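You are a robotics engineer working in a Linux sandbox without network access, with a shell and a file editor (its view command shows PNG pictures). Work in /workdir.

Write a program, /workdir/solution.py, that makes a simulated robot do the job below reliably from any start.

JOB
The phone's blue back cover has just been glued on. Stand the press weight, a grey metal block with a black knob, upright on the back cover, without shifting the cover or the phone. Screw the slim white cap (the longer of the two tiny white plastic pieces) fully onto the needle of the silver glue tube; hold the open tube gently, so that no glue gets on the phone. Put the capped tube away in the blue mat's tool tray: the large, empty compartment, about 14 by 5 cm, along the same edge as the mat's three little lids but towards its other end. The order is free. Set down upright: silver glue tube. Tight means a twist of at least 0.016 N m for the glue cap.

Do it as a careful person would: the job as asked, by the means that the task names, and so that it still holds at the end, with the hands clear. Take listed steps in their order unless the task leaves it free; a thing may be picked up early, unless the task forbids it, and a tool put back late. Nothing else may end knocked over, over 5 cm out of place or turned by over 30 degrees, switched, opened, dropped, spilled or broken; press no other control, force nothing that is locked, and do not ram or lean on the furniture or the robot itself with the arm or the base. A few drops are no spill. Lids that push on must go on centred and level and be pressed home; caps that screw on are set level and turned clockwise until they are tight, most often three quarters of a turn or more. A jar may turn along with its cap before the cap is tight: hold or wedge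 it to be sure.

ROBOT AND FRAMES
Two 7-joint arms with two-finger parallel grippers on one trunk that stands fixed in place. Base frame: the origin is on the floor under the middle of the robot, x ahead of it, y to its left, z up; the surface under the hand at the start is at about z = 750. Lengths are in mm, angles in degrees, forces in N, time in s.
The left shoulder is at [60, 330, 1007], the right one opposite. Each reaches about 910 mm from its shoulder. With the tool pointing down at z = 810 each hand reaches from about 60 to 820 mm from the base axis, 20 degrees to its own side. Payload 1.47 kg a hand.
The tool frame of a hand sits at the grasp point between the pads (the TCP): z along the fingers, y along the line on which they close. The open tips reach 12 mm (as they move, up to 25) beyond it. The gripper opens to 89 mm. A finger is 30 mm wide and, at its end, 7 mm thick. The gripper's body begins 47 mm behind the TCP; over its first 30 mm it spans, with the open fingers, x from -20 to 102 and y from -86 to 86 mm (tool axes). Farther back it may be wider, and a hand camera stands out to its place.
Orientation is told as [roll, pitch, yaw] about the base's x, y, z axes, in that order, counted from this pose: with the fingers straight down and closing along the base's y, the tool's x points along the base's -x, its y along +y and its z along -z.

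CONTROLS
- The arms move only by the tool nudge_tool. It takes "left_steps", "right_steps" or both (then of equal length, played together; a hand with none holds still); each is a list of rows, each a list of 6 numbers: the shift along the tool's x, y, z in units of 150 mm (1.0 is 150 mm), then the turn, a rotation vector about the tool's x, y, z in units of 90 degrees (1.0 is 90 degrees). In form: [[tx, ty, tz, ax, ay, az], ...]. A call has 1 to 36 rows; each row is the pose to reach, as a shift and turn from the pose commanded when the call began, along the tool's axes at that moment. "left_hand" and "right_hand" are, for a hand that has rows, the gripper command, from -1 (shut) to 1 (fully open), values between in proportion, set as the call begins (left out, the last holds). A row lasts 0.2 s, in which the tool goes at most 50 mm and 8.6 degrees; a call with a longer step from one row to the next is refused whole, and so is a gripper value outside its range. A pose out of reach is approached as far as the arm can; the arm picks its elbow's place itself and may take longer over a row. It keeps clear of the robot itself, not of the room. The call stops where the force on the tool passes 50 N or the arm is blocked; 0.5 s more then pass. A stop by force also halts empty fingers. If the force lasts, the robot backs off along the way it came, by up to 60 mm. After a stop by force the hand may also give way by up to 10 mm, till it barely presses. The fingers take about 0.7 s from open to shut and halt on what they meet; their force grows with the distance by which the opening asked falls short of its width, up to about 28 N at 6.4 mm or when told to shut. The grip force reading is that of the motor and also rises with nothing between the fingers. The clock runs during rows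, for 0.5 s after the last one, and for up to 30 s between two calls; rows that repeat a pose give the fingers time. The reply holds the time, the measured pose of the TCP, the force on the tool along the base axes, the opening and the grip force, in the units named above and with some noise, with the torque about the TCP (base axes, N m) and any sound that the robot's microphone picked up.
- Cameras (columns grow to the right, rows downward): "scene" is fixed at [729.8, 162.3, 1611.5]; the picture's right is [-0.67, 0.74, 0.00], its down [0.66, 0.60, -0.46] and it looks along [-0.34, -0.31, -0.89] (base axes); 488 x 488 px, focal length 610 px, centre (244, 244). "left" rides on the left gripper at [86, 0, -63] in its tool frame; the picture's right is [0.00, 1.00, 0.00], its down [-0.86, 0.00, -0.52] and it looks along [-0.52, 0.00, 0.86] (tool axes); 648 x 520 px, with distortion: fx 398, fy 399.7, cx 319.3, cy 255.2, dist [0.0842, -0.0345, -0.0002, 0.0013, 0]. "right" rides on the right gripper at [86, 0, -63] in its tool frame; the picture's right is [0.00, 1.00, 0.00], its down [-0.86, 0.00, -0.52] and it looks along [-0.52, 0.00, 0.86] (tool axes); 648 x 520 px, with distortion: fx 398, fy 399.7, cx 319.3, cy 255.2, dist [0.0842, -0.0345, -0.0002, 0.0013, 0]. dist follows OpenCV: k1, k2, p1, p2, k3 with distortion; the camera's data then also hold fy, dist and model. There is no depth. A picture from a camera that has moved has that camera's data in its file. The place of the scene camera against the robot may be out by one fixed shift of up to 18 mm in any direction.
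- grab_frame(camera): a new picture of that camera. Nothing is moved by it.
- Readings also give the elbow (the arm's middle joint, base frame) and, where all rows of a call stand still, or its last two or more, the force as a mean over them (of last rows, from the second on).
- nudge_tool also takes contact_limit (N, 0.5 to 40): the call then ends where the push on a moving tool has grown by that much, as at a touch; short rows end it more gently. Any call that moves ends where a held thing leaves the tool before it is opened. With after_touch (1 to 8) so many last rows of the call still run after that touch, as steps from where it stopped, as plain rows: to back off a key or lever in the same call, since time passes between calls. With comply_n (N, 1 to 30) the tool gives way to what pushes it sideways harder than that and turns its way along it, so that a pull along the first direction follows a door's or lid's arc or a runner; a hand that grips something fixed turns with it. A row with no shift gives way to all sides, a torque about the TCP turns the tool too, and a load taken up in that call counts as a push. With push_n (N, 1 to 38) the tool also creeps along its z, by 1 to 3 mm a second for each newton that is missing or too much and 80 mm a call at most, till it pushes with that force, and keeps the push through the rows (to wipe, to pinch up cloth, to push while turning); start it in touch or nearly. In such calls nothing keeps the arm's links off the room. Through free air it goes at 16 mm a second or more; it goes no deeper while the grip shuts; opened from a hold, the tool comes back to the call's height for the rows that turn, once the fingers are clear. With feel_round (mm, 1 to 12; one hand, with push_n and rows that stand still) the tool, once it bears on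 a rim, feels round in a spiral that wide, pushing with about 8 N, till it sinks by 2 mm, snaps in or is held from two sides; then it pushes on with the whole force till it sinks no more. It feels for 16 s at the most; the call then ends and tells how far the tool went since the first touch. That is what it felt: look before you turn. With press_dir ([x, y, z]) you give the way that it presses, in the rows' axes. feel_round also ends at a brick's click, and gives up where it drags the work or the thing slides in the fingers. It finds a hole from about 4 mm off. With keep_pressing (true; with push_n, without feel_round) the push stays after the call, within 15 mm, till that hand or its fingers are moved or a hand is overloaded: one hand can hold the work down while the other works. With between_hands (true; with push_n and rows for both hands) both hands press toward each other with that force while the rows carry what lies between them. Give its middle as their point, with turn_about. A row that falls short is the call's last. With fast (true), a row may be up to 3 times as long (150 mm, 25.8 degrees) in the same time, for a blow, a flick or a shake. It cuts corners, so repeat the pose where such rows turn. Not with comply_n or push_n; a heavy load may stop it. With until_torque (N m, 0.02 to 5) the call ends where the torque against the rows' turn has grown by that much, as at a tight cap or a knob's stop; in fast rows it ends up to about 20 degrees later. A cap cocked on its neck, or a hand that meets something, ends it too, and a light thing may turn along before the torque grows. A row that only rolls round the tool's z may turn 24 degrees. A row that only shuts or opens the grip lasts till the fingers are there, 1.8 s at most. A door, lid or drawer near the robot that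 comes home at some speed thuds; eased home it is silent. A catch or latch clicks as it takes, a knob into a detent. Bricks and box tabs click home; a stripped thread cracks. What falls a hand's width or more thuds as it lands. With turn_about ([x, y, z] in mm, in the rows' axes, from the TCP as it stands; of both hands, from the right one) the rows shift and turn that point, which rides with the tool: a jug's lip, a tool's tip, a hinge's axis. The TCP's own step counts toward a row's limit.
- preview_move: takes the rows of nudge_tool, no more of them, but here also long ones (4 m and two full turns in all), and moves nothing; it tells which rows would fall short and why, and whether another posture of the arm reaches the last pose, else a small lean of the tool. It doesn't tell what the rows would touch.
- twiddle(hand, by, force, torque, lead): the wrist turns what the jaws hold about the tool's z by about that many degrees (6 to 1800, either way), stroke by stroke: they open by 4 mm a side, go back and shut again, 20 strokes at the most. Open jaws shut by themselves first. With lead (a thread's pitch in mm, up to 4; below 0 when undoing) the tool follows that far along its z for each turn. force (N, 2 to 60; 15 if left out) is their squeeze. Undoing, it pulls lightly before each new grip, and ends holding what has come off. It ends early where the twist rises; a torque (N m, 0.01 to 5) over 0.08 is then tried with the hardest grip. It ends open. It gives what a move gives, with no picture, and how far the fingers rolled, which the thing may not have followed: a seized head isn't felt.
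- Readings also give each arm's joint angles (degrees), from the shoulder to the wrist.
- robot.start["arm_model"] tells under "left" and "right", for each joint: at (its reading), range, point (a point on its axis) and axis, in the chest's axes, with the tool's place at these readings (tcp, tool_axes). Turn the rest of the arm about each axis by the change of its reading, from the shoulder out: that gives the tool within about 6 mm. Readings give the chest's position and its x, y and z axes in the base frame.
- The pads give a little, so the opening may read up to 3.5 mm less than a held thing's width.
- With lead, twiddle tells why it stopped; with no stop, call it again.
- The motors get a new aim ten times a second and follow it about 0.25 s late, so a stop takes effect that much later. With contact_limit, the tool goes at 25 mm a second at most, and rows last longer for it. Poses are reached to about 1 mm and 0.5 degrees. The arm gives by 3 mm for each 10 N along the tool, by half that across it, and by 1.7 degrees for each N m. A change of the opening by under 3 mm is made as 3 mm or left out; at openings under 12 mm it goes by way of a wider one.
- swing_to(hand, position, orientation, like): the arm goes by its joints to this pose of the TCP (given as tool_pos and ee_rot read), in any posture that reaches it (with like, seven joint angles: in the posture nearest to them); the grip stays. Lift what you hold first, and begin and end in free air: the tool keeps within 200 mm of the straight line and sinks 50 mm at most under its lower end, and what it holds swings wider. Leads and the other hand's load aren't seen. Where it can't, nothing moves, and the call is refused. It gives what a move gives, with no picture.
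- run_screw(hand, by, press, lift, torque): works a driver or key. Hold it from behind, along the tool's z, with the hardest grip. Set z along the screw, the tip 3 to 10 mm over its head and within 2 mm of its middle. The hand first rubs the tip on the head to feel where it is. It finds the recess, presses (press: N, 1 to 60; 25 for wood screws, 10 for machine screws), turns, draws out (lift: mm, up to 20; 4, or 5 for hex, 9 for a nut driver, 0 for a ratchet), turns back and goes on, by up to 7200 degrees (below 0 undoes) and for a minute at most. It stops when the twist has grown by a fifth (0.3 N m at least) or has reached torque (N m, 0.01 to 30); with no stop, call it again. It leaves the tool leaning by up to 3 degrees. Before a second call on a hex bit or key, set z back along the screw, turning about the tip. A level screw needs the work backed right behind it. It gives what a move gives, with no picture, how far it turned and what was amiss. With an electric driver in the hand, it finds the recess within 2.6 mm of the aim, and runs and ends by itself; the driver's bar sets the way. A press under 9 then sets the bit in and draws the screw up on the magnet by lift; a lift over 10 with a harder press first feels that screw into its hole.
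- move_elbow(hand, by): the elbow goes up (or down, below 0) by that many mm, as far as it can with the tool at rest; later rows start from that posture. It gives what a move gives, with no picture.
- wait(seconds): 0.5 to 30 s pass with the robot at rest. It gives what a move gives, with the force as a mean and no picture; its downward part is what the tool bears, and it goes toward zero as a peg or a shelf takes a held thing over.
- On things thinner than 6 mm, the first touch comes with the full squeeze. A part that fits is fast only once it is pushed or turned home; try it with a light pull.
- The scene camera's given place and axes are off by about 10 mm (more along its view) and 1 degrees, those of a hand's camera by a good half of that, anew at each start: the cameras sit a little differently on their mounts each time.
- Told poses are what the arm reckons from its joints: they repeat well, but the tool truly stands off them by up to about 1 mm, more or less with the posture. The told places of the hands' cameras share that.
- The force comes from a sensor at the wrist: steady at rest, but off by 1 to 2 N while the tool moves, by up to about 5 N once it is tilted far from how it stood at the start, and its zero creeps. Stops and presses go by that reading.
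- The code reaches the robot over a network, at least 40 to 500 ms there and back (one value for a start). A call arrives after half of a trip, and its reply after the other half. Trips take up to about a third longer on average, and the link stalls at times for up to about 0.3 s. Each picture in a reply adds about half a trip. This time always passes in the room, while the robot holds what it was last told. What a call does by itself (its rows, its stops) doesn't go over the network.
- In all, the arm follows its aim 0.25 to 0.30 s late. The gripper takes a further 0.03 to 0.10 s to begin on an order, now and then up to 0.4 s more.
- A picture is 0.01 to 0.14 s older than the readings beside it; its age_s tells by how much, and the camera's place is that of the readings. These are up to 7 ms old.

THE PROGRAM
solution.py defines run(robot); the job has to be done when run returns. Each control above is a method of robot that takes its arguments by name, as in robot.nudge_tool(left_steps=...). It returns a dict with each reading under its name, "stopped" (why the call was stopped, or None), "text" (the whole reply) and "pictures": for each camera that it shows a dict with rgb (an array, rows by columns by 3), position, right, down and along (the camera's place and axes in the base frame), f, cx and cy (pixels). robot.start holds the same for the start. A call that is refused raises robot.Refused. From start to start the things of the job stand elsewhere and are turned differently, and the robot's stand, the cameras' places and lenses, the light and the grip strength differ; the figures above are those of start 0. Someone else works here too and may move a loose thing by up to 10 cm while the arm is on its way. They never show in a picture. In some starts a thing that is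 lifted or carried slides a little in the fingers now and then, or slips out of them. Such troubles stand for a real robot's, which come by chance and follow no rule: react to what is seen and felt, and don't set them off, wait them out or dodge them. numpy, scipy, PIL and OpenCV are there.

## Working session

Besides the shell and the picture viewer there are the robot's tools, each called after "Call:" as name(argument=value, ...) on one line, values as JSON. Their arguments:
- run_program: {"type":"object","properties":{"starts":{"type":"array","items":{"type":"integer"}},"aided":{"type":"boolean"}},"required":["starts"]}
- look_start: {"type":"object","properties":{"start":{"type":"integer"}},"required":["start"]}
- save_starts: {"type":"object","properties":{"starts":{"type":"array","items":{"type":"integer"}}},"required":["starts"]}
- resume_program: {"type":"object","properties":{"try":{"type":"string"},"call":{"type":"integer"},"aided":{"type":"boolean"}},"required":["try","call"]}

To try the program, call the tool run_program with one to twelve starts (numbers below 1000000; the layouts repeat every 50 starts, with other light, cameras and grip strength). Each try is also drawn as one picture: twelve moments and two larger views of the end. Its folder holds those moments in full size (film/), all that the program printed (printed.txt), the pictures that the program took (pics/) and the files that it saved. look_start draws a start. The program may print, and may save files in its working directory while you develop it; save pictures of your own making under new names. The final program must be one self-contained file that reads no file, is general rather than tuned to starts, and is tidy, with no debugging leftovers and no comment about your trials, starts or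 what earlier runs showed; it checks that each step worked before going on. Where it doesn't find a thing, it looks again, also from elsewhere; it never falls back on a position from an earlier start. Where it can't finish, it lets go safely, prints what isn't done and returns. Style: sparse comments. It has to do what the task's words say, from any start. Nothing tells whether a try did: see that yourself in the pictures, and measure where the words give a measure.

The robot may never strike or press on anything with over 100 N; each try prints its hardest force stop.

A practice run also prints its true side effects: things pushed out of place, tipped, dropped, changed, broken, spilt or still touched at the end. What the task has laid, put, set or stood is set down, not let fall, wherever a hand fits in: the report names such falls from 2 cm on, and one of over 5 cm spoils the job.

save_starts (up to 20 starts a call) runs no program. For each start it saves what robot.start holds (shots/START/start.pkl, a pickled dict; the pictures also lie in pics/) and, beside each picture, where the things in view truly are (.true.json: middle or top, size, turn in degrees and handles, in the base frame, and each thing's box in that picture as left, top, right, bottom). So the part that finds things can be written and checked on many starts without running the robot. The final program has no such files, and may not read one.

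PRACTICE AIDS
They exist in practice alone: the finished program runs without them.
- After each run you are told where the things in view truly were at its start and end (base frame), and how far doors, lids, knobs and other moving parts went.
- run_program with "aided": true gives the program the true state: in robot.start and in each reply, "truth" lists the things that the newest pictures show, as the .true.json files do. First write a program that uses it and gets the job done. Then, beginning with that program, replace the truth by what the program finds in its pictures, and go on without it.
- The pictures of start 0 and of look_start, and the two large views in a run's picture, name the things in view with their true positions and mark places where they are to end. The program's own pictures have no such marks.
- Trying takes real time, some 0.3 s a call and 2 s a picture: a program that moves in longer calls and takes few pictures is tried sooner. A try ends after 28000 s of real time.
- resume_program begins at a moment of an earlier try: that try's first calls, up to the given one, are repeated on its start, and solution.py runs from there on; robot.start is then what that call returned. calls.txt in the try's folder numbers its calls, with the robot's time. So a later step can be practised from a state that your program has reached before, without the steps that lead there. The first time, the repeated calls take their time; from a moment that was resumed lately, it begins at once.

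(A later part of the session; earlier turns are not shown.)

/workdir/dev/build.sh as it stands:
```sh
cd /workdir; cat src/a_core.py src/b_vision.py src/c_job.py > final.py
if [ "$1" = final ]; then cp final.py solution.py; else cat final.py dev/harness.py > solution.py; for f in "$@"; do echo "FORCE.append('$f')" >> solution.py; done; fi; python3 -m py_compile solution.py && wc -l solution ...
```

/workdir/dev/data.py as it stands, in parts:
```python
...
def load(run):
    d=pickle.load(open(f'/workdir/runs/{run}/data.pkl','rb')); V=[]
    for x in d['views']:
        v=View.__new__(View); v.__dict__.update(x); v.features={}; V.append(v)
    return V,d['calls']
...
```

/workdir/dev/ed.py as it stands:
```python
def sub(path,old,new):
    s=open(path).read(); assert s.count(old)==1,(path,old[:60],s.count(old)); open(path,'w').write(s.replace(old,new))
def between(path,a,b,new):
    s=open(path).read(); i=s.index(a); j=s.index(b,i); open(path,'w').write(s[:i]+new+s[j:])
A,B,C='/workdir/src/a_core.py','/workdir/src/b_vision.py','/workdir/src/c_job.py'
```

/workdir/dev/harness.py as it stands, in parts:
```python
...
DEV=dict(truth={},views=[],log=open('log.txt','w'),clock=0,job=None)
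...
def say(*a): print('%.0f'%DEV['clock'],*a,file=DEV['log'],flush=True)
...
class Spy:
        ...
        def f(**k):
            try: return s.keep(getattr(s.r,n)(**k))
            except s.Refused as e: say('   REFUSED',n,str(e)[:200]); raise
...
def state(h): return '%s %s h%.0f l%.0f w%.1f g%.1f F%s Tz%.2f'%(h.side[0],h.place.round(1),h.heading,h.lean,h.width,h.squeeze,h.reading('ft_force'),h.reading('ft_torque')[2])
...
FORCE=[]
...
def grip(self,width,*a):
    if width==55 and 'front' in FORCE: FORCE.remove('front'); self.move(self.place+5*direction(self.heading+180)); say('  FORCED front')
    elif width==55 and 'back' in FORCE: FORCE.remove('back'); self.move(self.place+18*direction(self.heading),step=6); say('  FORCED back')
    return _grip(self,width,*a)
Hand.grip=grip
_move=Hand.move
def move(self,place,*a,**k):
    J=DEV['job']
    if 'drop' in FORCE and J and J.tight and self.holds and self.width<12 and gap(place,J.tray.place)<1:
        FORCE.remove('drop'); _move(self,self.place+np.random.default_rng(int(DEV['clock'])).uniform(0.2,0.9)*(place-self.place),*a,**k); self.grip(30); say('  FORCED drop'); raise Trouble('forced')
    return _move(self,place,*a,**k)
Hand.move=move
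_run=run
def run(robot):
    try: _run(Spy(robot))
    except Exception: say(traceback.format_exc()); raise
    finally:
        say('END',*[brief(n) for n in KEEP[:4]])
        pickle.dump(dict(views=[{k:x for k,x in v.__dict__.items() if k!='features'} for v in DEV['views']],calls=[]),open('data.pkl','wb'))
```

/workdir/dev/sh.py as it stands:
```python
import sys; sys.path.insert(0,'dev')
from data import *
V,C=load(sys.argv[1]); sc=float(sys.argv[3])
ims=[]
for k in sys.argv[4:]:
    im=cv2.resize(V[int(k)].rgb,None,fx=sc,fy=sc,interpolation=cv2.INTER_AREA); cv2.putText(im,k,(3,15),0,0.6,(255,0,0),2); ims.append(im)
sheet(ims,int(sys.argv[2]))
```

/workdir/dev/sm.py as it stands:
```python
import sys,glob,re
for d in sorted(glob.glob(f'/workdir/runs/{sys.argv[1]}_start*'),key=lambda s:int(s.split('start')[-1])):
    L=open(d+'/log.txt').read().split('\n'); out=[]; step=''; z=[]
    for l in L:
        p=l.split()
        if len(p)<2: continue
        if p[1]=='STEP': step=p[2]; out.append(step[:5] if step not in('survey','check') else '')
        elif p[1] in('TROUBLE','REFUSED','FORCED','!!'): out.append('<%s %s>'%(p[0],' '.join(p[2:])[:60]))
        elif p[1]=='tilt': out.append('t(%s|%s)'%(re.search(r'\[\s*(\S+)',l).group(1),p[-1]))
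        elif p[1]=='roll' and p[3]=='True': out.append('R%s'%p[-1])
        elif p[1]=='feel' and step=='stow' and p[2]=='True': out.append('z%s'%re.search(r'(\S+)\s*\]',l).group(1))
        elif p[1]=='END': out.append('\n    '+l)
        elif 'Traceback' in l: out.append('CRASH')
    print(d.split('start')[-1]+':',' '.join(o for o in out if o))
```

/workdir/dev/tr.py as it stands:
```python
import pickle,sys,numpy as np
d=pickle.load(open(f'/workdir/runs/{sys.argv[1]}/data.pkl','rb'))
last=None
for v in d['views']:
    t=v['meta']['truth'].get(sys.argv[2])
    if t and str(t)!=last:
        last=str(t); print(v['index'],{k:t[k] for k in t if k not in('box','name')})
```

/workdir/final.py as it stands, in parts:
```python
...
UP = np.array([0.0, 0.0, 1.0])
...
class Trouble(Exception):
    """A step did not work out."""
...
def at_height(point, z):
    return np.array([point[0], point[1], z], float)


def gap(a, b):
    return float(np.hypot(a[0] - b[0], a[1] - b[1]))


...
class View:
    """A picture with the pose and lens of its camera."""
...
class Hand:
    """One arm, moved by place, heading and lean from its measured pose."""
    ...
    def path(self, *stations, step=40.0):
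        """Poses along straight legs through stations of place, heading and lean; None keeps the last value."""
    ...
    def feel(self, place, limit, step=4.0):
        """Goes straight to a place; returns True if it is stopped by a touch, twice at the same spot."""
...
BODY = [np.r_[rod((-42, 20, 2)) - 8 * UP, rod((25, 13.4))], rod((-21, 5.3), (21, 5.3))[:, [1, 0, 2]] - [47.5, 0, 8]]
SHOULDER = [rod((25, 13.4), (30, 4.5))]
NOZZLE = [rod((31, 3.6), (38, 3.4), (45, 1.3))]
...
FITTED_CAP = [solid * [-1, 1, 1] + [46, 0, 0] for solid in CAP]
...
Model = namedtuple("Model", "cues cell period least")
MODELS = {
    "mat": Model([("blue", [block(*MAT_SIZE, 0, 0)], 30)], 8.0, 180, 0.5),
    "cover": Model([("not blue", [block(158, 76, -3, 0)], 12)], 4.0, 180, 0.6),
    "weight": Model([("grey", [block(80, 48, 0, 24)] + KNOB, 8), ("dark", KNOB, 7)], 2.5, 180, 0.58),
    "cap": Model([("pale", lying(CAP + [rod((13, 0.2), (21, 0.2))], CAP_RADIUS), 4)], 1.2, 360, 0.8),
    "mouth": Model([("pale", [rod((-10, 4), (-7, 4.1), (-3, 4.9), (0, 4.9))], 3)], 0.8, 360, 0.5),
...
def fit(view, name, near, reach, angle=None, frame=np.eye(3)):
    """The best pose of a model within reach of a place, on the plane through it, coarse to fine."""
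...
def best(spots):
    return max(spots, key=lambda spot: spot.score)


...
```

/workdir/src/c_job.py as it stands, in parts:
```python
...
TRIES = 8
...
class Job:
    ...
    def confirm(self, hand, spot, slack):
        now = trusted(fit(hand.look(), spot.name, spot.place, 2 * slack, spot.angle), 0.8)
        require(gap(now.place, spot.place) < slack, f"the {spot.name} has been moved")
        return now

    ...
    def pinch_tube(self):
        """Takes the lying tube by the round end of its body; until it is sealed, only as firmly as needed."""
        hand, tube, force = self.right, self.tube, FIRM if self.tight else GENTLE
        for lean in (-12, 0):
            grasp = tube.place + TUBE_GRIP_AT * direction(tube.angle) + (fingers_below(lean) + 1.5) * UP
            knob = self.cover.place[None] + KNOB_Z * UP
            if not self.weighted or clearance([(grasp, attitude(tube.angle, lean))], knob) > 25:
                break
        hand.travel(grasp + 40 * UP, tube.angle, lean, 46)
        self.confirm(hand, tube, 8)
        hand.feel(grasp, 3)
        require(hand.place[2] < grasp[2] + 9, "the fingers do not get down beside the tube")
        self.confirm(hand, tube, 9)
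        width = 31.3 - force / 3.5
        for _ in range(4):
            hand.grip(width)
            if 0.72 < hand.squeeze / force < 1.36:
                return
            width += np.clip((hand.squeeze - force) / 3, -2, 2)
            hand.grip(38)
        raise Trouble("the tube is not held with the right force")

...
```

```bash
cd /workdir; python3 - <<'E'
import sys; sys.path.insert(0,'dev')
from ed import *
sub(C,'''        self.confirm(hand, tube, 8)
        hand.feel(grasp, 3)''','''        seen = self.confirm(hand, tube, 9)
        hand.feel(grasp, 3)''')
sub(C,'''        self.confirm(hand, tube, 9)
        width''','''        self.confirm(hand, seen, 9)
        width''')
H='/workdir/dev/harness.py'
between(H,"_move=Hand.move","_run=run",'''_move=Hand.move
RNG=np.random.default_rng()
def move(self,place,*a,**k):
    J=DEV['job']
    tag=next((f for f in FORCE if f.startswith('drop')),None)
    if tag and J and J.tight and self.holds and self.width<12 and gap(place,J.tray.place)<1:
        FORCE.remove(tag); part=float(tag[4:] or RNG.uniform(0.05,1))
        _move(self,self.place+part*(place-self.place),self.heading+part*(a[0]-self.heading),RNG.uniform(-5,5),**k); self.grip(40); say('  FORCED drop',round(part,2)); raise Trouble('forced')
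    return _move(self,place,*a,**k)
Hand.move=move
_follow=Hand.follow
def follow(self,poses,*a):
    J=DEV['job']
    for tag,ok in (('cap',self.side=='left' and 6<self.width<11),('weight',18<self.width<28)):
        if tag in FORCE and self.holds and ok and len(poses)>10:
            FORCE.remove(tag); n=int(RNG.uniform(0.1,0.95 if tag=='cap' else 0.55)*len(poses)); _follow(self,poses[:n]); say('  FORCED',tag,state(self)); self.grip(self.width+25); raise Trouble('forced')
    return _follow(self,poses,*a)
Hand.follow=follow
''')
sub(H,"def run(robot):\n","def run(robot):\n    global TRIES\n    TRIES+=len(FORCE)\n")
E
sed -i "s/        elif p\[1\]=='END'/        elif p[1]=='fit' and step=='find_tube' and 'lying open' in l and 'r110' in l: out.append('{%s}'%l.split('| ')[-1])\n        elif p[1]=='END'/" dev/sm.py
bash dev/build.sh drop0.3 drop0.6 drop0.8 drop0.9 drop1
```

```text
906 solution.py
```

Call:
run_program(starts=[64,72,73], aided=true)

```text
start 64: the program ran to its end; ended at 846 s after 441 calls; force stops 0; side effects: none; picture: runs/048_start64/film.png
truly, at the start (base frame, mm): press weight middle [713.0, -171.0, 776.0], turned 77.0 degrees; phone back cover middle [484.0, -25.0, 762.0], turned -90.0 degrees; glue tube middle [501.0, -162.0, 766.0], turned 171.0 degrees; mat tool tray top [622.0, -187.0, 753.0], turned -90.0 degrees; glue cap middle [483.0, 89.0, 757.0], turned -175.0 degrees; paste jar lid middle [423.0, 250.0, 769.0], turned -90.0 degrees; stained wipe middle [458.0, 221.0, 754.0], its own corners [[463.0, 189.0, 750.0], [457.0, 182.0, 751.0], [450.0, 189.0, 752.0], [450.0, 198.0, 753.0]], 31% lying open; holder thumb screw middle [546.0, 232.0, 772.0], turned to 0.0 degrees (shut 0.0, open 360.0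); solder paste jar middle [423.0, 250.0, 760.0], turned -90.0 degrees; holder backstop middle [546.0, 232.0, 760.0], slid to 0.0 (shut 0.0, open 20.0); screwdriver swivel cap middle [455.0, -336.0, 759.0], turned to 0.0 degrees (shut 0.0, open 360.0); dispensing tip middle [593.0, 101.0, 756.0], turned -144.0 degrees; sprung holder jaw middle [592.0, 222.0, 762.0], slid to -0.0 (shut 0.0, open 24.0); opened phone middle [484.0, -25.0, 757.0], turned -83.0 degrees; metal opening pick middle [585.0, 55.0, 755.0], turned -90.0 degrees; precision screwdriver middle [520.0, -347.0, 757.0], turned 81.0 degrees
truly, at the end (base frame, mm): press weight middle [483.0, -27.0, 788.0], turned 100.0 degrees; phone back cover middle [484.0, -29.0, 761.0], turned -83.0 degrees; glue tube middle [625.0, -184.0, 806.0], turned -88.0 degrees; mat tool tray top [623.0, -187.0, 753.0], turned -90.0 degrees; screwdriver swivel cap middle [455.0, -336.0, 759.0], turned to 0.0 degrees (shut 0.0, open 360.0); paste jar lid middle [423.0, 250.0, 769.0], turned -90.0 degrees; precision screwdriver middle [520.0, -347.0, 757.0], turned 81.0 degrees; solder paste jar middle [423.0, 250.0, 760.0], turned -90.0 degrees; purple wire middle [356.0, 371.0, 713.0]; stained wipe middle [458.0, 221.0, 754.0], its own corners [[463.0, 189.0, 750.0], [457.0, 182.0, 751.0], [450.0, 189.0, 752.0], [450.0, 198.0, 753.0]], 31% lying open; battery charger middle [534.0, -547.0, 758.0], turned -90.0 degrees; blue wire middle [361.0, 509.0, 706.0]; orange wire middle [348.0, 501.0, 695.0]; glue cap middle [625.0, -184.0, 850.0], turned 2.0 degrees; charger switch middle [507.0, -599.0, 769.0], slid to 0.0 (shut 0.0, open 10.0); glue stripper motor middle [651.0, 316.0, 774.0], turned 22.0 degrees
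truly, parts that move: holder thumb screw turns from 0 (shut) to 360 (open) degrees: 0 at the start, 0 to 0 on the way, 0 at the end; holder backstop slides from 0 (shut) to 20 (open) mm: 0 at the start, 0 to 0 on the way, 0 at the end; screwdriver swivel cap turns from 0 (shut) to 360 (open) degrees: 0 at the start, 0 to 0 on the way, 0 at the end; sprung holder jaw slides from 0 (shut) to 24 (open) mm: -0 at the start, -0 to -0 on the way, -0 at the end; stripper switch slides from 0 (shut) to 8 (open) mm: 0 at the start, 0 to 0 on the way, 0 at the end; right mat lid turns from 0 (shut) to 150 (open) degrees: -0 at the start, -0 to -0 on the way, -0 at the end; middle mat lid turns from 0 (shut) to 150 (open) degrees: -0 at the start, -0 to -0 on the way, -0 at the end; left mat lid turns from 0 (shut) to 150 (open) degrees: -0 at the start, -0 to -0 on the way, -0 at the end
stand_tube: the lying open tube is not where it was looked for
stow: forced
stand_tube: the right hand lost what it held
stow: forced
stand_tube: the standing capped tube is not where it was looked for
stow: forced
stand_tube: the right hand was stopped: stopped in row 6 (right hand): the arm was blocked (forearm on something outside); the commanded pose is now the measured one
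stow: forced
stow: forced

start 72: the program ran to its end; ended at 525 s after 306 calls; force stops 0; side effects: none; picture: runs/048_start72/film.png
truly, at the start (base frame, mm): press weight middle [802.0, -123.0, 776.0], turned -180.0 degrees; phone back cover middle [534.0, -25.0, 762.0], turned -90.0 degrees; glue tube middle [551.0, -162.0, 766.0], turned 171.0 degrees; mat tool tray top [672.0, -187.0, 753.0], turned -90.0 degrees; precision screwdriver middle [570.0, -347.0, 757.0], turned 81.0 degrees; screwdriver swivel cap middle [505.0, -336.0, 759.0], turned to 0.0 degrees (shut 0.0, open 360.0); glue cap middle [533.0, 89.0, 757.0], turned -175.0 degrees; paste jar lid middle [473.0, 250.0, 769.0], turned -90.0 degrees; stained wipe middle [508.0, 221.0, 754.0], its own corners [[513.0, 189.0, 750.0], [507.0, 182.0, 751.0], [500.0, 189.0, 752.0], [500.0, 198.0, 753.0]], 31% lying open; opened phone middle [534.0, -25.0, 757.0], turned -83.0 degrees; holder thumb screw middle [596.0, 232.0, 772.0], turned to 0.0 degrees (shut 0.0, open 360.0); battery charger middle [583.0, -547.0, 758.0], turned -90.0 degrees; solder paste jar middle [473.0, 250.0, 760.0], turned -90.0 degrees; dispensing tip middle [643.0, 101.0, 756.0], turned -144.0 degrees; metal opening pick middle [635.0, 55.0, 755.0], turned -90.0 degrees; sensor ribbon middle [512.0, -68.0, 762.0]
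truly, at the end (base frame, mm): press weight middle [533.0, -25.0, 788.0], turned 97.0 degrees; phone back cover middle [534.0, -25.0, 762.0], turned -90.0 degrees; glue tube middle [669.0, -196.0, 806.0], turned -86.0 degrees; mat tool tray top [673.0, -187.0, 753.0], turned -90.0 degrees; screwdriver swivel cap middle [505.0, -336.0, 759.0], turned to 0.0 degrees (shut 0.0, open 360.0); paste jar lid middle [473.0, 250.0, 769.0], turned -90.0 degrees; solder paste jar middle [473.0, 250.0, 760.0], turned -90.0 degrees; precision screwdriver middle [570.0, -347.0, 757.0], turned 81.0 degrees; stained wipe middle [508.0, 221.0, 754.0], its own corners [[513.0, 189.0, 750.0], [507.0, 182.0, 751.0], [500.0, 189.0, 752.0], [500.0, 198.0, 753.0]], 31% lying open; battery charger middle [583.0, -547.0, 758.0], turned -90.0 degrees; charger switch middle [556.0, -599.0, 769.0], slid to 0.0 (shut 0.0, open 10.0); glue cap middle [669.0, -196.0, 850.0], turned 6.0 degrees; sprung holder jaw middle [642.0, 222.0, 762.0], slid to -0.0 (shut 0.0, open 24.0); circuit board holder middle [639.0, 225.0, 760.0], turned -102.0 degrees; glue stripper motor middle [701.0, 316.0, 774.0], turned 22.0 degrees; holder side jaw middle [693.0, 225.0, 762.0], slid to 0.0 (shut 0.0, open 16.0)
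truly, parts that move: screwdriver swivel cap turns from 0 (shut) to 360 (open) degrees: 0 at the start, 0 to 0 on the way, 0 at the end; holder thumb screw turns from 0 (shut) to 360 (open) degrees: 0 at the start, 0 to 0 on the way, 0 at the end; holder backstop slides from 0 (shut) to 20 (open) mm: 0 at the start, 0 to 0 on the way, 0 at the end; charger switch slides from 0 (shut) to 10 (open) mm: 0 at the start, 0 to 0 on the way, 0 at the end; stripper switch slides from 0 (shut) to 8 (open) mm: 0 at the start, 0 to 0 on the way, 0 at the end; sprung holder jaw slides from 0 (shut) to 24 (open) mm: -0 at the start, -0 to -0 on the way, -0 at the end; right mat lid turns from 0 (shut) to 150 (open) degrees: -0 at the start, -0 to -0 on the way, -0 at the end; middle mat lid turns from 0 (shut) to 150 (open) degrees: -0 at the start, -0 to -0 on the way, -0 at the end
stand_tube: the lying open tube is not where it was looked for
stow: forced
stow: forced
stow: forced
stow: forced

start 73: the program ran to its end; ended at 623 s after 387 calls; force stops 0; side effects: glue tube was dropped, not set down; picture: runs/048_start73/film.png
truly, at the start (base frame, mm): press weight middle [708.0, -142.0, 776.0], turned 97.0 degrees; phone back cover middle [484.0, 25.0, 762.0], turned -90.0 degrees; glue tube middle [501.0, -112.0, 766.0], turned 171.0 degrees; mat tool tray top [622.0, -137.0, 753.0], turned -90.0 degrees; glue cap middle [483.0, 139.0, 757.0], turned -175.0 degrees; opened phone middle [484.0, 25.0, 757.0], turned -83.0 degrees; sensor ribbon middle [462.0, -18.0, 762.0]; precision screwdriver middle [520.0, -297.0, 757.0], turned 81.0 degrees; screwdriver swivel cap middle [455.0, -286.0, 759.0], turned to 0.0 degrees (shut 0.0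, open 360.0); metal opening pick middle [585.0, 105.0, 755.0], turned -90.0 degrees; dispensing tip middle [593.0, 151.0, 756.0], turned -144.0 degrees; silicone repair mat middle [510.0, -31.0, 754.0], turned -90.0 degrees; stained wipe middle [458.0, 271.0, 754.0], its own corners [[463.0, 239.0, 750.0], [457.0, 232.0, 751.0], [450.0, 239.0, 752.0], [450.0, 248.0, 753.0]], 31% lying open; middle mat lid middle [635.0, 116.0, 759.0], turned to -0.0 degrees (shut 0.0, open 150.0); right mat lid middle [635.0, 74.0, 759.0], turned to -0.0 degrees (shut 0.0, open 150.0); paste jar lid middle [423.0, 300.0, 769.0], turned -90.0 degrees
truly, at the end (base frame, mm): press weight middle [483.0, 26.0, 788.0], turned 97.0 degrees; phone back cover middle [484.0, 25.0, 762.0], turned -90.0 degrees; glue tube middle [666.0, -150.0, 762.0], turned -94.0 degrees; mat tool tray top [623.0, -137.0, 753.0], turned -90.0 degrees; paste jar lid middle [423.0, 300.0, 769.0], turned -90.0 degrees; solder paste jar middle [423.0, 300.0, 760.0], turned -90.0 degrees; screwdriver swivel cap middle [455.0, -286.0, 759.0], turned to 0.0 degrees (shut 0.0, open 360.0); stained wipe middle [458.0, 271.0, 754.0], its own corners [[463.0, 239.0, 750.0], [457.0, 232.0, 751.0], [450.0, 239.0, 752.0], [450.0, 248.0, 753.0]], 31% lying open; precision screwdriver middle [520.0, -297.0, 757.0], turned 81.0 degrees; battery charger middle [533.0, -497.0, 758.0], turned -90.0 degrees; charger switch middle [506.0, -549.0, 769.0], slid to 0.0 (shut 0.0, open 10.0); sprung holder jaw middle [592.0, 272.0, 762.0], slid to -0.0 (shut 0.0, open 24.0); circuit board holder middle [589.0, 275.0, 760.0], turned -102.0 degrees; glue stripper motor middle [651.0, 366.0, 774.0], turned 22.0 degrees; holder side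 jaw middle [643.0, 275.0, 762.0], slid to 0.0 (shut 0.0, open 16.0); stripper rod middle [678.0, 299.0, 773.0], turned to 0.0 degrees (shut 0.0, open 360.0)
truly, parts that move: screwdriver swivel cap turns from 0 (shut) to 360 (open) degrees: 0 at the start, 0 to 0 on the way, 0 at the end; middle mat lid turns from 0 (shut) to 150 (open) degrees: -0 at the start, -0 to -0 on the way, -0 at the end; right mat lid turns from 0 (shut) to 150 (open) degrees: -0 at the start, -0 to -0 on the way, -0 at the end; holder thumb screw turns from 0 (shut) to 360 (open) degrees: 0 at the start, 0 to 0 on the way, 0 at the end; holder backstop slides from 0 (shut) to 20 (open) mm: 0 at the start, 0 to 0 on the way, 0 at the end; sprung holder jaw slides from 0 (shut) to 24 (open) mm: -0 at the start, -0 to -0 on the way, -0 at the end; left mat lid turns from 0 (shut) to 150 (open) degrees: -0 at the start, -0 to -0 on the way, -0 at the end; holder side jaw slides from 0 (shut) to 16 (open) mm: 0 at the start, 0 to 0 on the way, 0 at the end
stow: forced
stow: the right hand lost what it held
stand_tube: the lying capped tube has been moved
stand_tube: the lying capped tube has been moved
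stand_tube: the lying capped tube has been moved
stand_tube: the lying capped tube has been moved
stand_tube: the lying capped tube has been moved
stand_tube: the lying capped tube has been moved
stand_tube: the lying capped tube has been moved
stand_tube: the lying capped tube has been moved
stand_tube: the lying capped tube has been moved
stow: forced
stow: forced
stand_tube: swing_to was refused: it found no way there; nothing moved
stand_tube: swing_to was refused: it found no way there; nothing moved
Not done: the tube is not standing in the tray.
```

```bash
cd /workdir; python3 dev/sm.py 048
```

```text
64: find_ {[501, -162, 766] y171 t90} stand <49 the lying open tube is not where it was looked for> find_ {[477, -203, 766] y-179 t90} stand t(-1.4|t1) cap_t tight R360 place stow <307 drop 0.3> <307 forced> find_ {[505, -260, 762] y146 t78} stand <352 the right hand lost what it held> find_ {[541, -171, 761] y-36 t79} stand t(-11.8|t11) t(0.6|t1) stow <435 drop 0.6> <435 forced> find_ {[535, -127, 766] y169 t90} stand t(-1.|t1) <491 the standing capped tube is not where it was looked for> find_ {[498, -276, 762] y-174 t78} stand t(-12.2|t12) t(1.|t2) stow <583 drop 0.8> <583 forced> find_ {[649, -177, 765] y-77 t81} stand t(25.8|t29) <631 the right hand was stopped: stopped in row 6 (right hand): t> find_ {[496, -256, 768] y0 t88} stand t(-4.2|t3) t(-0.2|t2) stow <732 heard: thud> <732 drop 0.9> <732 forced> find_ {[558, -203, 762] y95 t81} stand t(-12.2|t11) t(-0.2|t3) stow <816 drop 1.0> <816 forced> find_ {[625, -184, 806] y-88 t0} 
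    846 END [483, -27, 788] y100 t2 [484, -29, 761] y-83 t2 [625, -184, 806] y-88 t0 [625, -184, 850] y2 t0
72: find_ {[551, -162, 766] y171 t90} stand <45 the lying open tube is not where it was looked for> find_ {[585, -200, 766] y-174 t90} stand t(-0.6|t0) cap_t tight R359 place stow <298 drop 0.3> <298 forced> find_ {[534, -262, 761] y143 t79} stand t(-12.2|t11) t(1.4|t2) stow <387 drop 0.6> <387 forced> find_ {[651, -169, 763] y-56 t77} stand t(-15.|t14) t(0.6|t3) stow <466 drop 0.8> <466 forced> find_ {[640, -201, 811] y-75 t0} stow <498 drop 0.9> <498 forced> find_ {[669, -196, 806] y-86 t0} 
    524 END [533, -25, 788] y97 t1 [534, -25, 762] y-90 t1 [669, -196, 806] y-86 t0 [669, -196, 850] y6 t0
73: find_ {[501, -112, 766] y171 t90} stand t(-0.2|t0) cap_t tight R360 place stow <250 drop 0.3> <250 forced> find_ {[531, -167, 806] y146 t0} stow <278 the right hand lost what it held> find_ {[499, -215, 762] y145 t78} stand <297 the lying capped tube has been moved> find_ {[499, -215, 762] y145 t78} stand <318 the lying capped tube has been moved> find_ {[499, -215, 762] y145 t78} stand <338 the lying capped tube has been moved> find_ {[499, -215, 762] y145 t78} stand <359 the lying capped tube has been moved> find_ {[499, -215, 762] y145 t78} stand <382 the lying capped tube has been moved> find_ {[499, -215, 762] y145 t78} stand <403 the lying capped tube has been moved> find_ {[499, -215, 762] y145 t78} stand <423 the lying capped tube has been moved> find_ {[499, -215, 762] y145 t78} stand <444 the lying capped tube has been moved> find_ {[499, -215, 762] y145 t78} stand <466 the lying capped tube has been moved> find_ {[499, -215, 762] y145 t78} stand t(-14.2|t13) t(1.8|t2) stow <550 drop 0.6> <550 forced> find_ {[566, -151, 806] y-59 t0} stow <579 drop 0.8> <579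 forced> find_ {[666, -150, 762] y-94 t86} stand <593 swing_to it found no way there; nothing moved> <593 swing_to was refused: it found no way there; nothing moved> <595 swing_to it found no way there; nothing moved> <595 swing_to was refused: it found no way there; nothing moved> find_ {[666, -150, 762] y-94 t86} stand <606 swing_to it found no way there; nothing moved> <606 swing_to was refused: it found no way there; nothing moved> <609 swing_to it found no way there; nothing moved> <609 swing_to was refused: it found no way there; nothing moved> find_ {[666, -150, 762] y-94 t86} 
    623 END [483, 26, 788] y97 t1 [484, 25, 762] y-90 t1 [666, -150, 762] y-94 t86 [710, -152, 765] y-25 t86
```

```bash
cd /workdir; awk '$1>=289 && $1<=320' runs/048_start73/log.txt | grep -vE "standing|lying open" | cut -c1-150; python3 dev/tr.py 048_start64 'phone back cover' | cut -c1-120; awk '$1>=583 && $1<=735' runs/048_start64/log.txt | grep -vE "fit v.* (standing open|lying open)|r280|standing capped tube r110" | cut -c1-150
```

```text
289   travel r [ 505. -216.  939.] h14 l15 [ 13.  -9.   1. 137.  -0.  38.   0.]
289      fit v35 lying capped tube r110 [ 496.4 -215.6  753. ] a234 sc 0.85 err [-2.6 -0.6] | [499, -215, 762] y145 t78
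289 STEP stand_tube
297   travel r [ 484. -231.  821.] h-126 l-12 [  8.   4.   3. 143.  18.  26. 122.]
297      fit v36 lying capped tube r18 [ 503.8 -209.8  753. ] a234 sc 0.82 err [4.8 5.2] | [499, -215, 762] y145 t78
297   TROUBLE the lying capped tube has been moved
298   grip 64.0 r [ 484.9 -231.2  821.3] h-126 l-12 w64.0 g0.1 F[0.  0.6 0. ] Tz0.01
300 STEP find_tube
305   travel r [ 542. -111. 1082.] h24 l16 [ 20.  -3.   4. 106.   0.  61.  -0.]
305      fit v37 lying capped tube r280 [ 495.2 -219.2  753. ] a235 sc 0.83 err [-3.8 -4.2] | [499, -215, 762] y145 t78
310   travel r [ 506. -217.  939.] h14 l15 [ 15.  -9.  -1. 137.   0.  38.  -0.]
310      fit v38 lying capped tube r110 [ 496.8 -216.2  753. ] a234 sc 0.85 err [-2.2 -1.2] | [499, -215, 762] y145 t78
310 STEP stand_tube
318   travel r [ 485. -234.  821.] h-126 l-12 [  9.   4.   2. 142.  18.  26. 121.]
318      fit v39 lying capped tube r18 [ 503.4 -209.4  753. ] a235 sc 0.82 err [4.4 5.6] | [499, -215, 762] y145 t78
318   TROUBLE the lying capped tube has been moved
319   grip 64.0 r [ 485.3 -233.7  821.1] h-126 l-12 w64.0 g0.1 F[0.1 0.6 0.3] Tz0.01
0 {'centre': [484.0, -25.0, 762.0], 'size': [155.0, 72.0, 2.0], 'yaw': -90.0, 'tilt': 1, 'foot_top_z': [760.0, 763.0]}
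40 {'centre': [484.0, -25.0, 761.0], 'size': [155.0, 72.0, 2.0], 'yaw': -90.0, 'tilt': 1, 'foot_top_z': [760.0, 763.0]}
41 {'centre': [484.0, -25.0, 762.0], 'size': [155.0, 72.0, 2.0], 'yaw': -90.0, 'tilt': 1, 'foot_top_z': [760.0, 763.0]}
50 {'centre': [484.0, -29.0, 761.0], 'size': [155.0, 72.0, 2.0], 'yaw': -83.0, 'tilt': 1, 'foot_top_z': [759.0, 764.0]}
51 {'centre': [484.0, -29.0, 761.0], 'size': [155.0, 72.0, 2.0], 'yaw': -83.0, 'tilt': 2, 'foot_top_z': [759.0, 764.0]}
583   grip 40.0 r [ 597.3 -194.2  890.7] h94 l3 w39.6 g0.2 F[-0.2 -0.1  0.2] Tz0.01
583   FORCED drop 0.8
583   TROUBLE forced
585   grip 57.6 r [ 597.3 -194.2  890.7] h94 l3 w57.5 g0.1 F[-0.2 -0.2  0.1] Tz0.01
586 STEP find_tube
590   travel r [ 552. -164. 1082.] h19 l15 [ 22.  -4.  -4. 108.  -0.  62.   0.]
596   travel r [ 629. -185.  938.] h14 l25 [ 14.  10.   0. 120.  -1.  26.   0.]
596      fit v62 lying capped tube r110 [ 647.4 -178.4  753. ] a13 sc 0.85 err [-1.6 -1.4] | [649, -177, 765] y-77 t81
596 STEP stand_tube
603   travel r [ 666. -174.  821.] h13 l-12 [14. 51.  1. 64. -0. 77.  2.]
603      fit v63 lying capped tube r18 [ 641.8 -179.8  753. ] a13 sc 0.80 err [-7.2 -2.8] | [649, -177, 765] y-77 t81
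608   feel False r [ 667.1 -174.1  781.7] h13 l-12 w46.5 g0.0 F[-0.7 -0.4  1.9] Tz0.02
608      fit v64 lying capped tube r18 [ 639.2 -180.8  753. ] a13 sc 0.67 err [-9.8 -3.8] | [649, -177, 765] y-77 t81
610   grip 27.3 r [ 667.5 -172.   782.9] h13 l-12 w31.3 g10.0 F[-0.4  2.3  3.5] Tz-0.03
612   grip 38.0 r [ 667.5 -172.1  782.9] h13 l-12 w38.0 g0.1 F[-0.3 -0.1  0. ] Tz0.01
614   grip 26.0 r [ 667.5 -172.1  783. ] h13 l-12 w31.3 g15.2 F[-0.2  0.1  0. ] Tz0.01
623   tilt [ 25.8 181. ] [489, -227, 821] y1 t29
631   TROUBLE the right hand was stopped: stopped in row 6 (right hand): the arm was blocked (forearm on something outside); the commanded pose is now
636   feel True r [ 494.2 -248.8  855.4] h91 l102 w29.2 g9.1 F[-0.6 -2.7  0.2] Tz-0.06
638   grip 47.2 r [ 494.7 -249.1  855.6] h91 l102 w47.1 g0.1 F[-1.  -1.8  3.4] Tz-0.12
640 STEP find_tube
647   travel r [ 552. -164. 1083.] h19 l15 [ 17.  -4.   2. 107.   0.  62.  -0.]
652   travel r [ 508. -256.  939.] h9 l15 [ 12. -11.  -2. 138.  -1.  37.   1.]
652      fit v67 lying capped tube r110 [ 496.  -256.8  753. ] a269 sc 0.81 err [ 0.  -0.8] | [496, -256, 768] y0 t88
652 STEP stand_tube
660   travel r [ 496. -277.  820.] h-91 l-12 [  2.   8.   1. 135.  20.  38.  78.]
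660      fit v68 lying capped tube r18 [ 496.2 -251.6  753. ] a270 sc 0.83 err [0.2 4.4] | [496, -256, 768] y0 t88
663   feel False r [ 495.8 -276.8  781.8] h-91 l-12 w46.0 g0.1 F[-0.2 -0.2  0.6] Tz0.01
663      fit v69 lying capped tube r18 [ 496.2 -249.6  753. ] a270 sc 0.79 err [0.2 6.4] | [496, -256, 768] y0 t88
665   grip 27.3 r [ 496.2 -276.9  782.3] h-91 l-12 w30.8 g10.7 F[-0.6 -0.2  3.1] Tz0.01
682   tilt [ -4.2 181.9] [492, -229, 823] y-178 t3
686   tilt [ -0.2 181.8] [492, -230, 822] y-178 t2
695   feel True r [ 492.8 -243.9  827.5] h92 l75 w30.8 g10.4 F[-0.9 -1.1  3.3] Tz-0.12
697   grip 55.0 r [ 492.8 -243.9  827.5] h92 l75 w54.7 g0.1 F[-0.8 -1.3  2.6] Tz-0.09
708   travel r [ 514. -318.  838.] h104 l75 [ -36.   44.   14.   99.   44.   94. -145.]
708      fit v72 standing capped tube r25 [ 494.2 -232.1  753. ] a181 sc 0.87 err [ 0.2 -1.1] | [494, -231, 806] y-177 t0
708 STEP stow
715   travel r [ 495. -232.  920.] h78 l-0 [ 11.  -2.   2. 127.  -0.  55. -65.]
717      fit v73 standing capped tube r15 [ 494.2 -232.1  753. ] a180 sc 0.70 err [ 0.2 -1.1] | [494, -231, 806] y-177 t0
717      fit v74 standing capped tube r15 [ 494.7 -231.4  753. ] a180 sc 0.74 err [ 0.7 -0.4] | [494, -231, 806] y-177 t0
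722   feel False r [ 494.3 -231.9  873.8] h168 l0 w24.4 g0.1 F[-0.5 -0.3  0.3] Tz0.01
724   grip 0.0 r [ 493.9 -232.   872.2] h168 l0 w8.7 g27.7 F[-0.2 -0.1  0.3] Tz0.01
732    !! heard: thud
732   grip 40.0 r [ 611.  -191.1  890.4] h87 l-4 w39.6 g0.0 F[-0.3 -0.4  0. ] Tz0.01
732   FORCED drop 0.9
732   TROUBLE forced
733   grip 57.6 r [ 611.  -191.1  890.4] h87 l-4 w57.5 g0.1 F[-0.2 -0.3  0.1] Tz0.01
734 STEP find_tube
```

```bash
cd /workdir; awk '$1>=430 && $1<=495' runs/048_start64/log.txt | grep -vE "fit v.* (standing open|lying open)|r280|standing capped tube r110" | cut -c1-150; python3 dev/tr.py 048_start64 'press weight' | cut -c1-100;  python3 dev/sh.py 048_start64 3 0.6 48 49 50 51 52 53
```

```text
435   grip 40.0 r [ 571.8 -202.5  890.8] h114 l1 w39.6 g0.1 F[-0.2 -0.1  0.1] Tz0.00
435   FORCED drop 0.6
435   TROUBLE forced
436   grip 57.6 r [ 571.8 -202.4  890.8] h114 l1 w57.5 g0.1 F[-0.2  0.   0.2] Tz0.00
438 STEP find_tube
442   travel r [ 552. -164. 1083.] h19 l15 [ 13.  -4.   6. 107.   1.  62.  -1.]
448   travel r [ 536. -128.  940.] h23 l19 [ 15.  -1.   8. 129.  -0.  33.   0.]
448      fit v47 lying capped tube r110 [ 535.2 -128.8  753. ] a79 sc 0.88 err [ 0.2 -1.8] | [535, -127, 766] y169 t90
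448 STEP stand_tube
456   travel r [ 540. -109.  819.] h79 l0 [ 16.  22.  10. 114.  -5.  44. -50.]
456      fit v48 lying capped tube r18 [ 535.2 -129.4  753. ] a79 sc 0.86 err [ 0.2 -2.4] | [535, -127, 766] y169 t90
461   feel True r [ 539.4 -108.8  786.6] h79 l0 w46.0 g0.2 F[-0.4 -0.7  0.8] Tz0.01
461      fit v49 lying capped tube r18 [ 535.2 -129.4  753. ] a79 sc 0.85 err [ 0.2 -2.4] | [535, -127, 766] y169 t90
463   grip 27.3 r [ 539.5 -107.6  788.5] h79 l0 w29.9 g5.5 F[-1.2  0.9  3.4] Tz0.00
464   grip 38.0 r [ 539.4 -108.4  787.7] h79 l0 w38.4 g0.0 F[ 0.3 -0.4  2.7] Tz-0.01
465   grip 25.3 r [ 538.4 -107.7  788.3] h79 l0 w29.9 g13.4 F[-1.6 -0.4  4.7] Tz0.01
473   tilt [ -1.  179.8] [492, -223, 824] y-174 t1
483   feel True r [ 491.  -248.7  825.8] h90 l91 w28.1 g8.7 F[-0.7 -1.7  3.5] Tz-0.09
486   grip 55.0 r [ 491.  -248.8  825.8] h90 l91 w55.2 g0.1 F[-0.8 -1.7  3.1] Tz-0.10
491   travel r [ 516. -319.  839.] h104 l75 [ -42.   46.   22.   99.   40.   91. -143.]
491      fit v51 standing capped tube r25 [ 512.8 -195.2  753. ] a108 sc 0.20 err [14.9 80.8] | [498, -276, 762] y-174 t78
491   TROUBLE the standing capped tube is not where it was looked for
494   grip 73.2 r [ 515.4 -318.5  839.2] h104 l75 w73.1 g0.1 F[-0.4 -0.9  2.8] Tz-0.06
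0 {'centre': [713.0, -171.0, 776.0], 'size': [80.0, 48.0, 52.0], 'yaw': 77.0, 'tilt': 0, 'foot_top_z
30 {'centre': [484.0, -24.0, 788.0], 'size': [80.0, 48.0, 52.0], 'yaw': 93.0, 'tilt': 1, 'foot_top_z
37 {'centre': [483.0, -24.0, 788.0], 'size': [80.0, 48.0, 52.0], 'yaw': 93.0, 'tilt': 1, 'foot_top_z
40 {'centre': [483.0, -24.0, 788.0], 'size': [80.0, 48.0, 52.0], 'yaw': 93.0, 'tilt': 1, 'foot_top_z
41 {'centre': [483.0, -24.0, 788.0], 'size': [80.0, 48.0, 52.0], 'yaw': 93.0, 'tilt': 1, 'foot_top_z
50 {'centre': [483.0, -27.0, 788.0], 'size': [80.0, 48.0, 52.0], 'yaw': 100.0, 'tilt': 1, 'foot_top_
51 {'centre': [483.0, -27.0, 788.0], 'size': [80.0, 48.0, 52.0], 'yaw': 100.0, 'tilt': 2, 'foot_top_
```

View /workdir/pics/m.png

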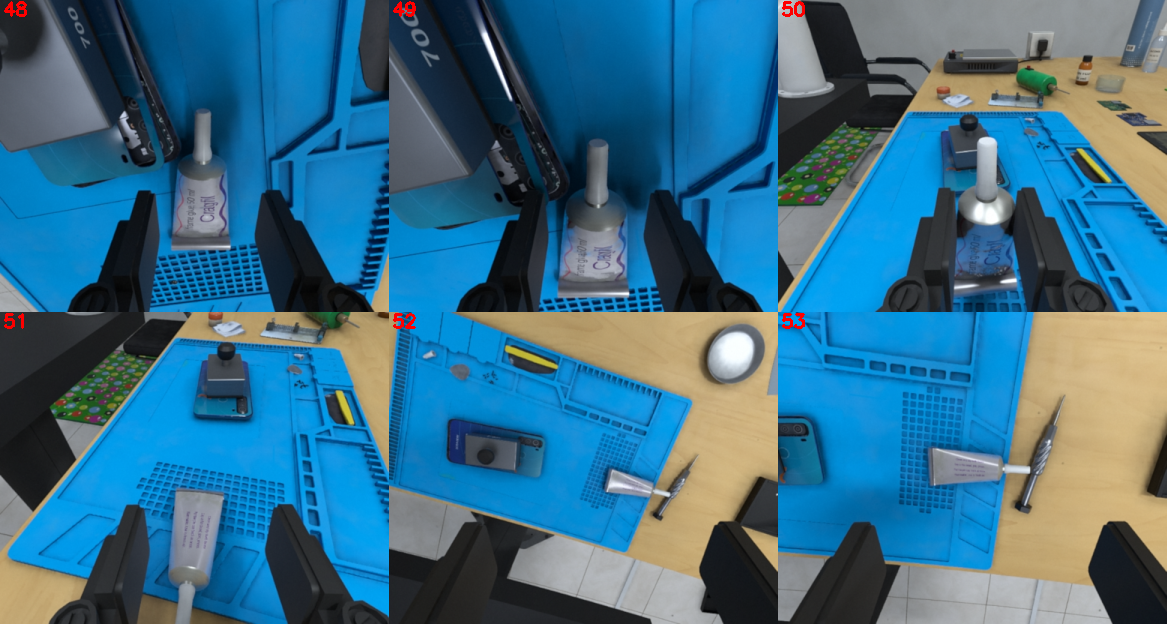

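```bash
cd /workdir; cat > dev/fd.py <<'E'
import pickle,glob,sys,numpy as np
sys.path.insert(0,'/workdir')
from final import *
import final
def over(solids): return [Rotation.from_euler("xy",[180,-12],degrees=True).apply(s)+9*UP for s in solids]
MODELS['over open']=Model([("pale", over(BODY + SHOULDER), 7), ("purple", over(NOZZLE), 5)], 2.0, 360, 0.55)
MODELS['over capped']=Model([("pale", over(BODY + SHOULDER), 7), ("pale", over(FITTED_CAP), 4)], 2.0, 360, 0.6)
seen=set()
for d in sorted(glob.glob('/workdir/runs/04[5-8]_*')):
    log=open(d+'/log.txt').read().split('\n')
    vs=pickle.load(open(d+'/data.pkl','rb'))['views']
    for l in log:
        p=l.split()
        if len(p)>7 and p[1]=='fit' and p[3]=='lying' and p[6] in('r110','r18','r16') and float(l.split('sc ')[1].split()[0])>0.66:
            v=View.__new__(View); v.__dict__.update(vs[int(p[2][1:])]); v.features={}
            t=v.meta['truth']['glue tube']; key=(d,str(t['centre']),p[6],round(v.origin[2]/15))
            if key in seen or t['tilt']<60 or (t['tilt']==90 and hash(d)%3): continue
            seen.add(key); c=np.array(t['centre']); out=[]
            for n in ('lying %s tube'%p[4],'over '+p[4]):
                s=fit(v,n,at_height(c,753),18,t['yaw']+(-90 if t['tilt']>84 else 90))
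                s2=fit(v,n,at_height(c,753),18,t['yaw']-(-90 if t['tilt']>84 else 90)); s=best([s,s2])
                out.append('%.2f e%4.1f'%(s.score,gap(s.place,c)))
            print(d[-11:],p[2],p[4][:3],'z%.0f'%v.origin[2],'t%d'%t['tilt'],*out)
E
python3 dev/fd.py | sort -k5,5 -k4,4 | cut -c5- | paste - - | column -t | head -50
```

```text
bash: column: command not found
```

```bash
cd /workdir; python3 dev/fd.py > /tmp/fd.txt; sort -k5,5 -k4,4 /tmp/fd.txt | cut -d' ' -f3- | paste - - - | head -40
```

```text
cap z1035 t76 0.84 e 4.1 0.85 e 3.7	cap z832 t76 0.73 e 9.8 0.78 e 5.2	cap z870 t76 0.83 e 9.1 0.84 e 5.2
cap z1024 t77 0.87 e 1.7 0.87 e 1.2	cap z820 t77 0.68 e11.0 0.74 e 4.8	cap z859 t77 0.80 e 8.0 0.82 e 3.8
cap z1016 t78 0.81 e 0.6 0.81 e 1.2	cap z1016 t78 0.83 e 0.6 0.83 e 0.7	cap z1016 t78 0.82 e 1.7 0.82 e 0.7
cap z1017 t78 0.81 e 0.4 0.81 e 0.6	ope z1019 t78 0.86 e 1.2 0.86 e 0.4	cap z1031 t78 0.85 e 2.7 0.84 e 2.0
cap z821 t78 0.71 e10.0 0.75 e 1.4	ope z822 t78 0.80 e 6.6 0.84 e 2.0	cap z822 t78 0.72 e11.1 0.76 e 2.5
cap z822 t78 0.73 e12.0 0.76 e 3.3	cap z822 t78 0.69 e 9.7 0.73 e 3.2	cap z834 t78 0.75 e10.6 0.79 e 2.6
ope z861 t78 0.87 e 5.0 0.89 e 1.6	cap z861 t78 0.80 e 4.9 0.80 e 1.9	cap z861 t78 0.82 e 6.4 0.83 e 2.2
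cap z861 t78 0.79 e 5.0 0.79 e 2.0	cap z862 t78 0.80 e 4.5 0.80 e 1.1	cap z874 t78 0.82 e 6.7 0.84 e 2.6
cap z1014 t79 0.84 e 0.7 0.83 e 0.6	ope z1018 t79 0.85 e 1.1 0.85 e 1.1	cap z1019 t79 0.87 e 3.4 0.87 e 2.4
ope z1025 t79 0.88 e 0.6 0.88 e 0.0	ope z1027 t79 0.88 e 2.4 0.87 e 2.0	cap z820 t79 0.76 e 9.9 0.75 e 1.3
ope z822 t79 0.81 e 6.4 0.83 e 0.6	ope z825 t79 0.81 e 6.4 0.83 e 0.6	cap z825 t79 0.75 e 8.4 0.76 e 1.0
ope z832 t79 0.82 e 7.0 0.83 e 1.4	cap z859 t79 0.83 e 6.4 0.83 e 1.7	ope z861 t79 0.87 e 4.0 0.88 e 0.6
cap z862 t79 0.82 e 6.2 0.83 e 1.5	ope z864 t79 0.86 e 3.4 0.87 e 0.4	ope z872 t79 0.88 e 5.0 0.88 e 1.7
cap z1020 t81 0.88 e 1.3 0.87 e 1.9	cap z1025 t81 0.85 e 2.0 0.85 e 1.2	cap z821 t81 0.70 e12.3 0.68 e 7.2
cap z822 t81 0.67 e10.1 0.61 e16.7	cap z861 t81 0.80 e 7.3 0.79 e 2.4	cap z861 t81 0.82 e 7.6 0.80 e 3.3
cap z1036 t86 0.86 e 4.0 0.85 e 3.0	cap z1017 t88 0.81 e 0.6 0.79 e 1.2	cap z822 t88 0.79 e 6.2 0.78 e 1.9
cap z861 t88 0.83 e 4.6 0.82 e 0.9	ope z1016 t90 0.80 e 0.7 0.78 e 1.5	ope z1018 t90 0.80 e 0.6 0.78 e 1.7
ope z1019 t90 0.80 e 0.6 0.78 e 1.5	ope z1020 t90 0.81 e 0.0 0.80 e 1.2	ope z1020 t90 0.79 e 0.6 0.78 e 1.4
ope z1025 t90 0.81 e 1.4 0.79 e 0.4	ope z1028 t90 0.82 e 1.6 0.81 e 1.5	ope z1028 t90 0.82 e 1.0 0.80 e 1.1
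ope z1028 t90 0.82 e 1.1 0.81 e 0.7	ope z1031 t90 0.80 e 0.6 0.79 e 1.1	ope z1033 t90 0.82 e 1.7 0.81 e 1.0
ope z1033 t90 0.83 e 1.7 0.81 e 1.0	ope z1040 t90 0.79 e 1.0 0.77 e 1.9	ope z820 t90 0.80 e 4.3 0.77 e 2.0
ope z821 t90 0.79 e 3.6 0.76 e 2.8	ope z822 t90 0.81 e 3.0 0.79 e 2.7	ope z825 t90 0.82 e 2.3 0.79 e 3.1
ope z825 t90 0.80 e 2.6 0.77 e 3.5	ope z828 t90 0.83 e 2.0 0.81 e 4.0	ope z829 t90 0.82 e 3.0 0.79 e 2.5
ope z829 t90 0.83 e 3.2 0.80 e 2.6	ope z830 t90 0.83 e 3.2 0.80 e 3.1	ope z831 t90 0.83 e 2.7 0.80 e 2.4
ope z832 t90 0.83 e 2.6 0.79 e 2.4	ope z836 t90 0.80 e 4.6 0.78 e 2.0	ope z860 t90 0.82 e 3.1 0.81 e 1.5
ope z861 t90 0.80 e 2.4 0.79 e 1.5	ope z862 t90 0.81 e 2.1 0.81 e 2.2	ope z864 t90 0.81 e 1.6 0.81 e 2.4
ope z865 t90 0.83 e 2.0 0.82 e 1.6	ope z867 t90 0.84 e 1.7 0.83 e 2.8	ope z869 t90 0.84 e 2.1 0.83 e 2.1
ope z869 t90 0.85 e 2.2 0.84 e 1.9	ope z870 t90 0.83 e 2.6 0.81 e 1.1	ope z871 t90 0.85 e 3.0 0.83 e 0.6
ope z872 t90 0.85 e 3.0 0.83 e 0.6	ope z875 t90 0.82 e 2.9 0.82 e 1.7	
```

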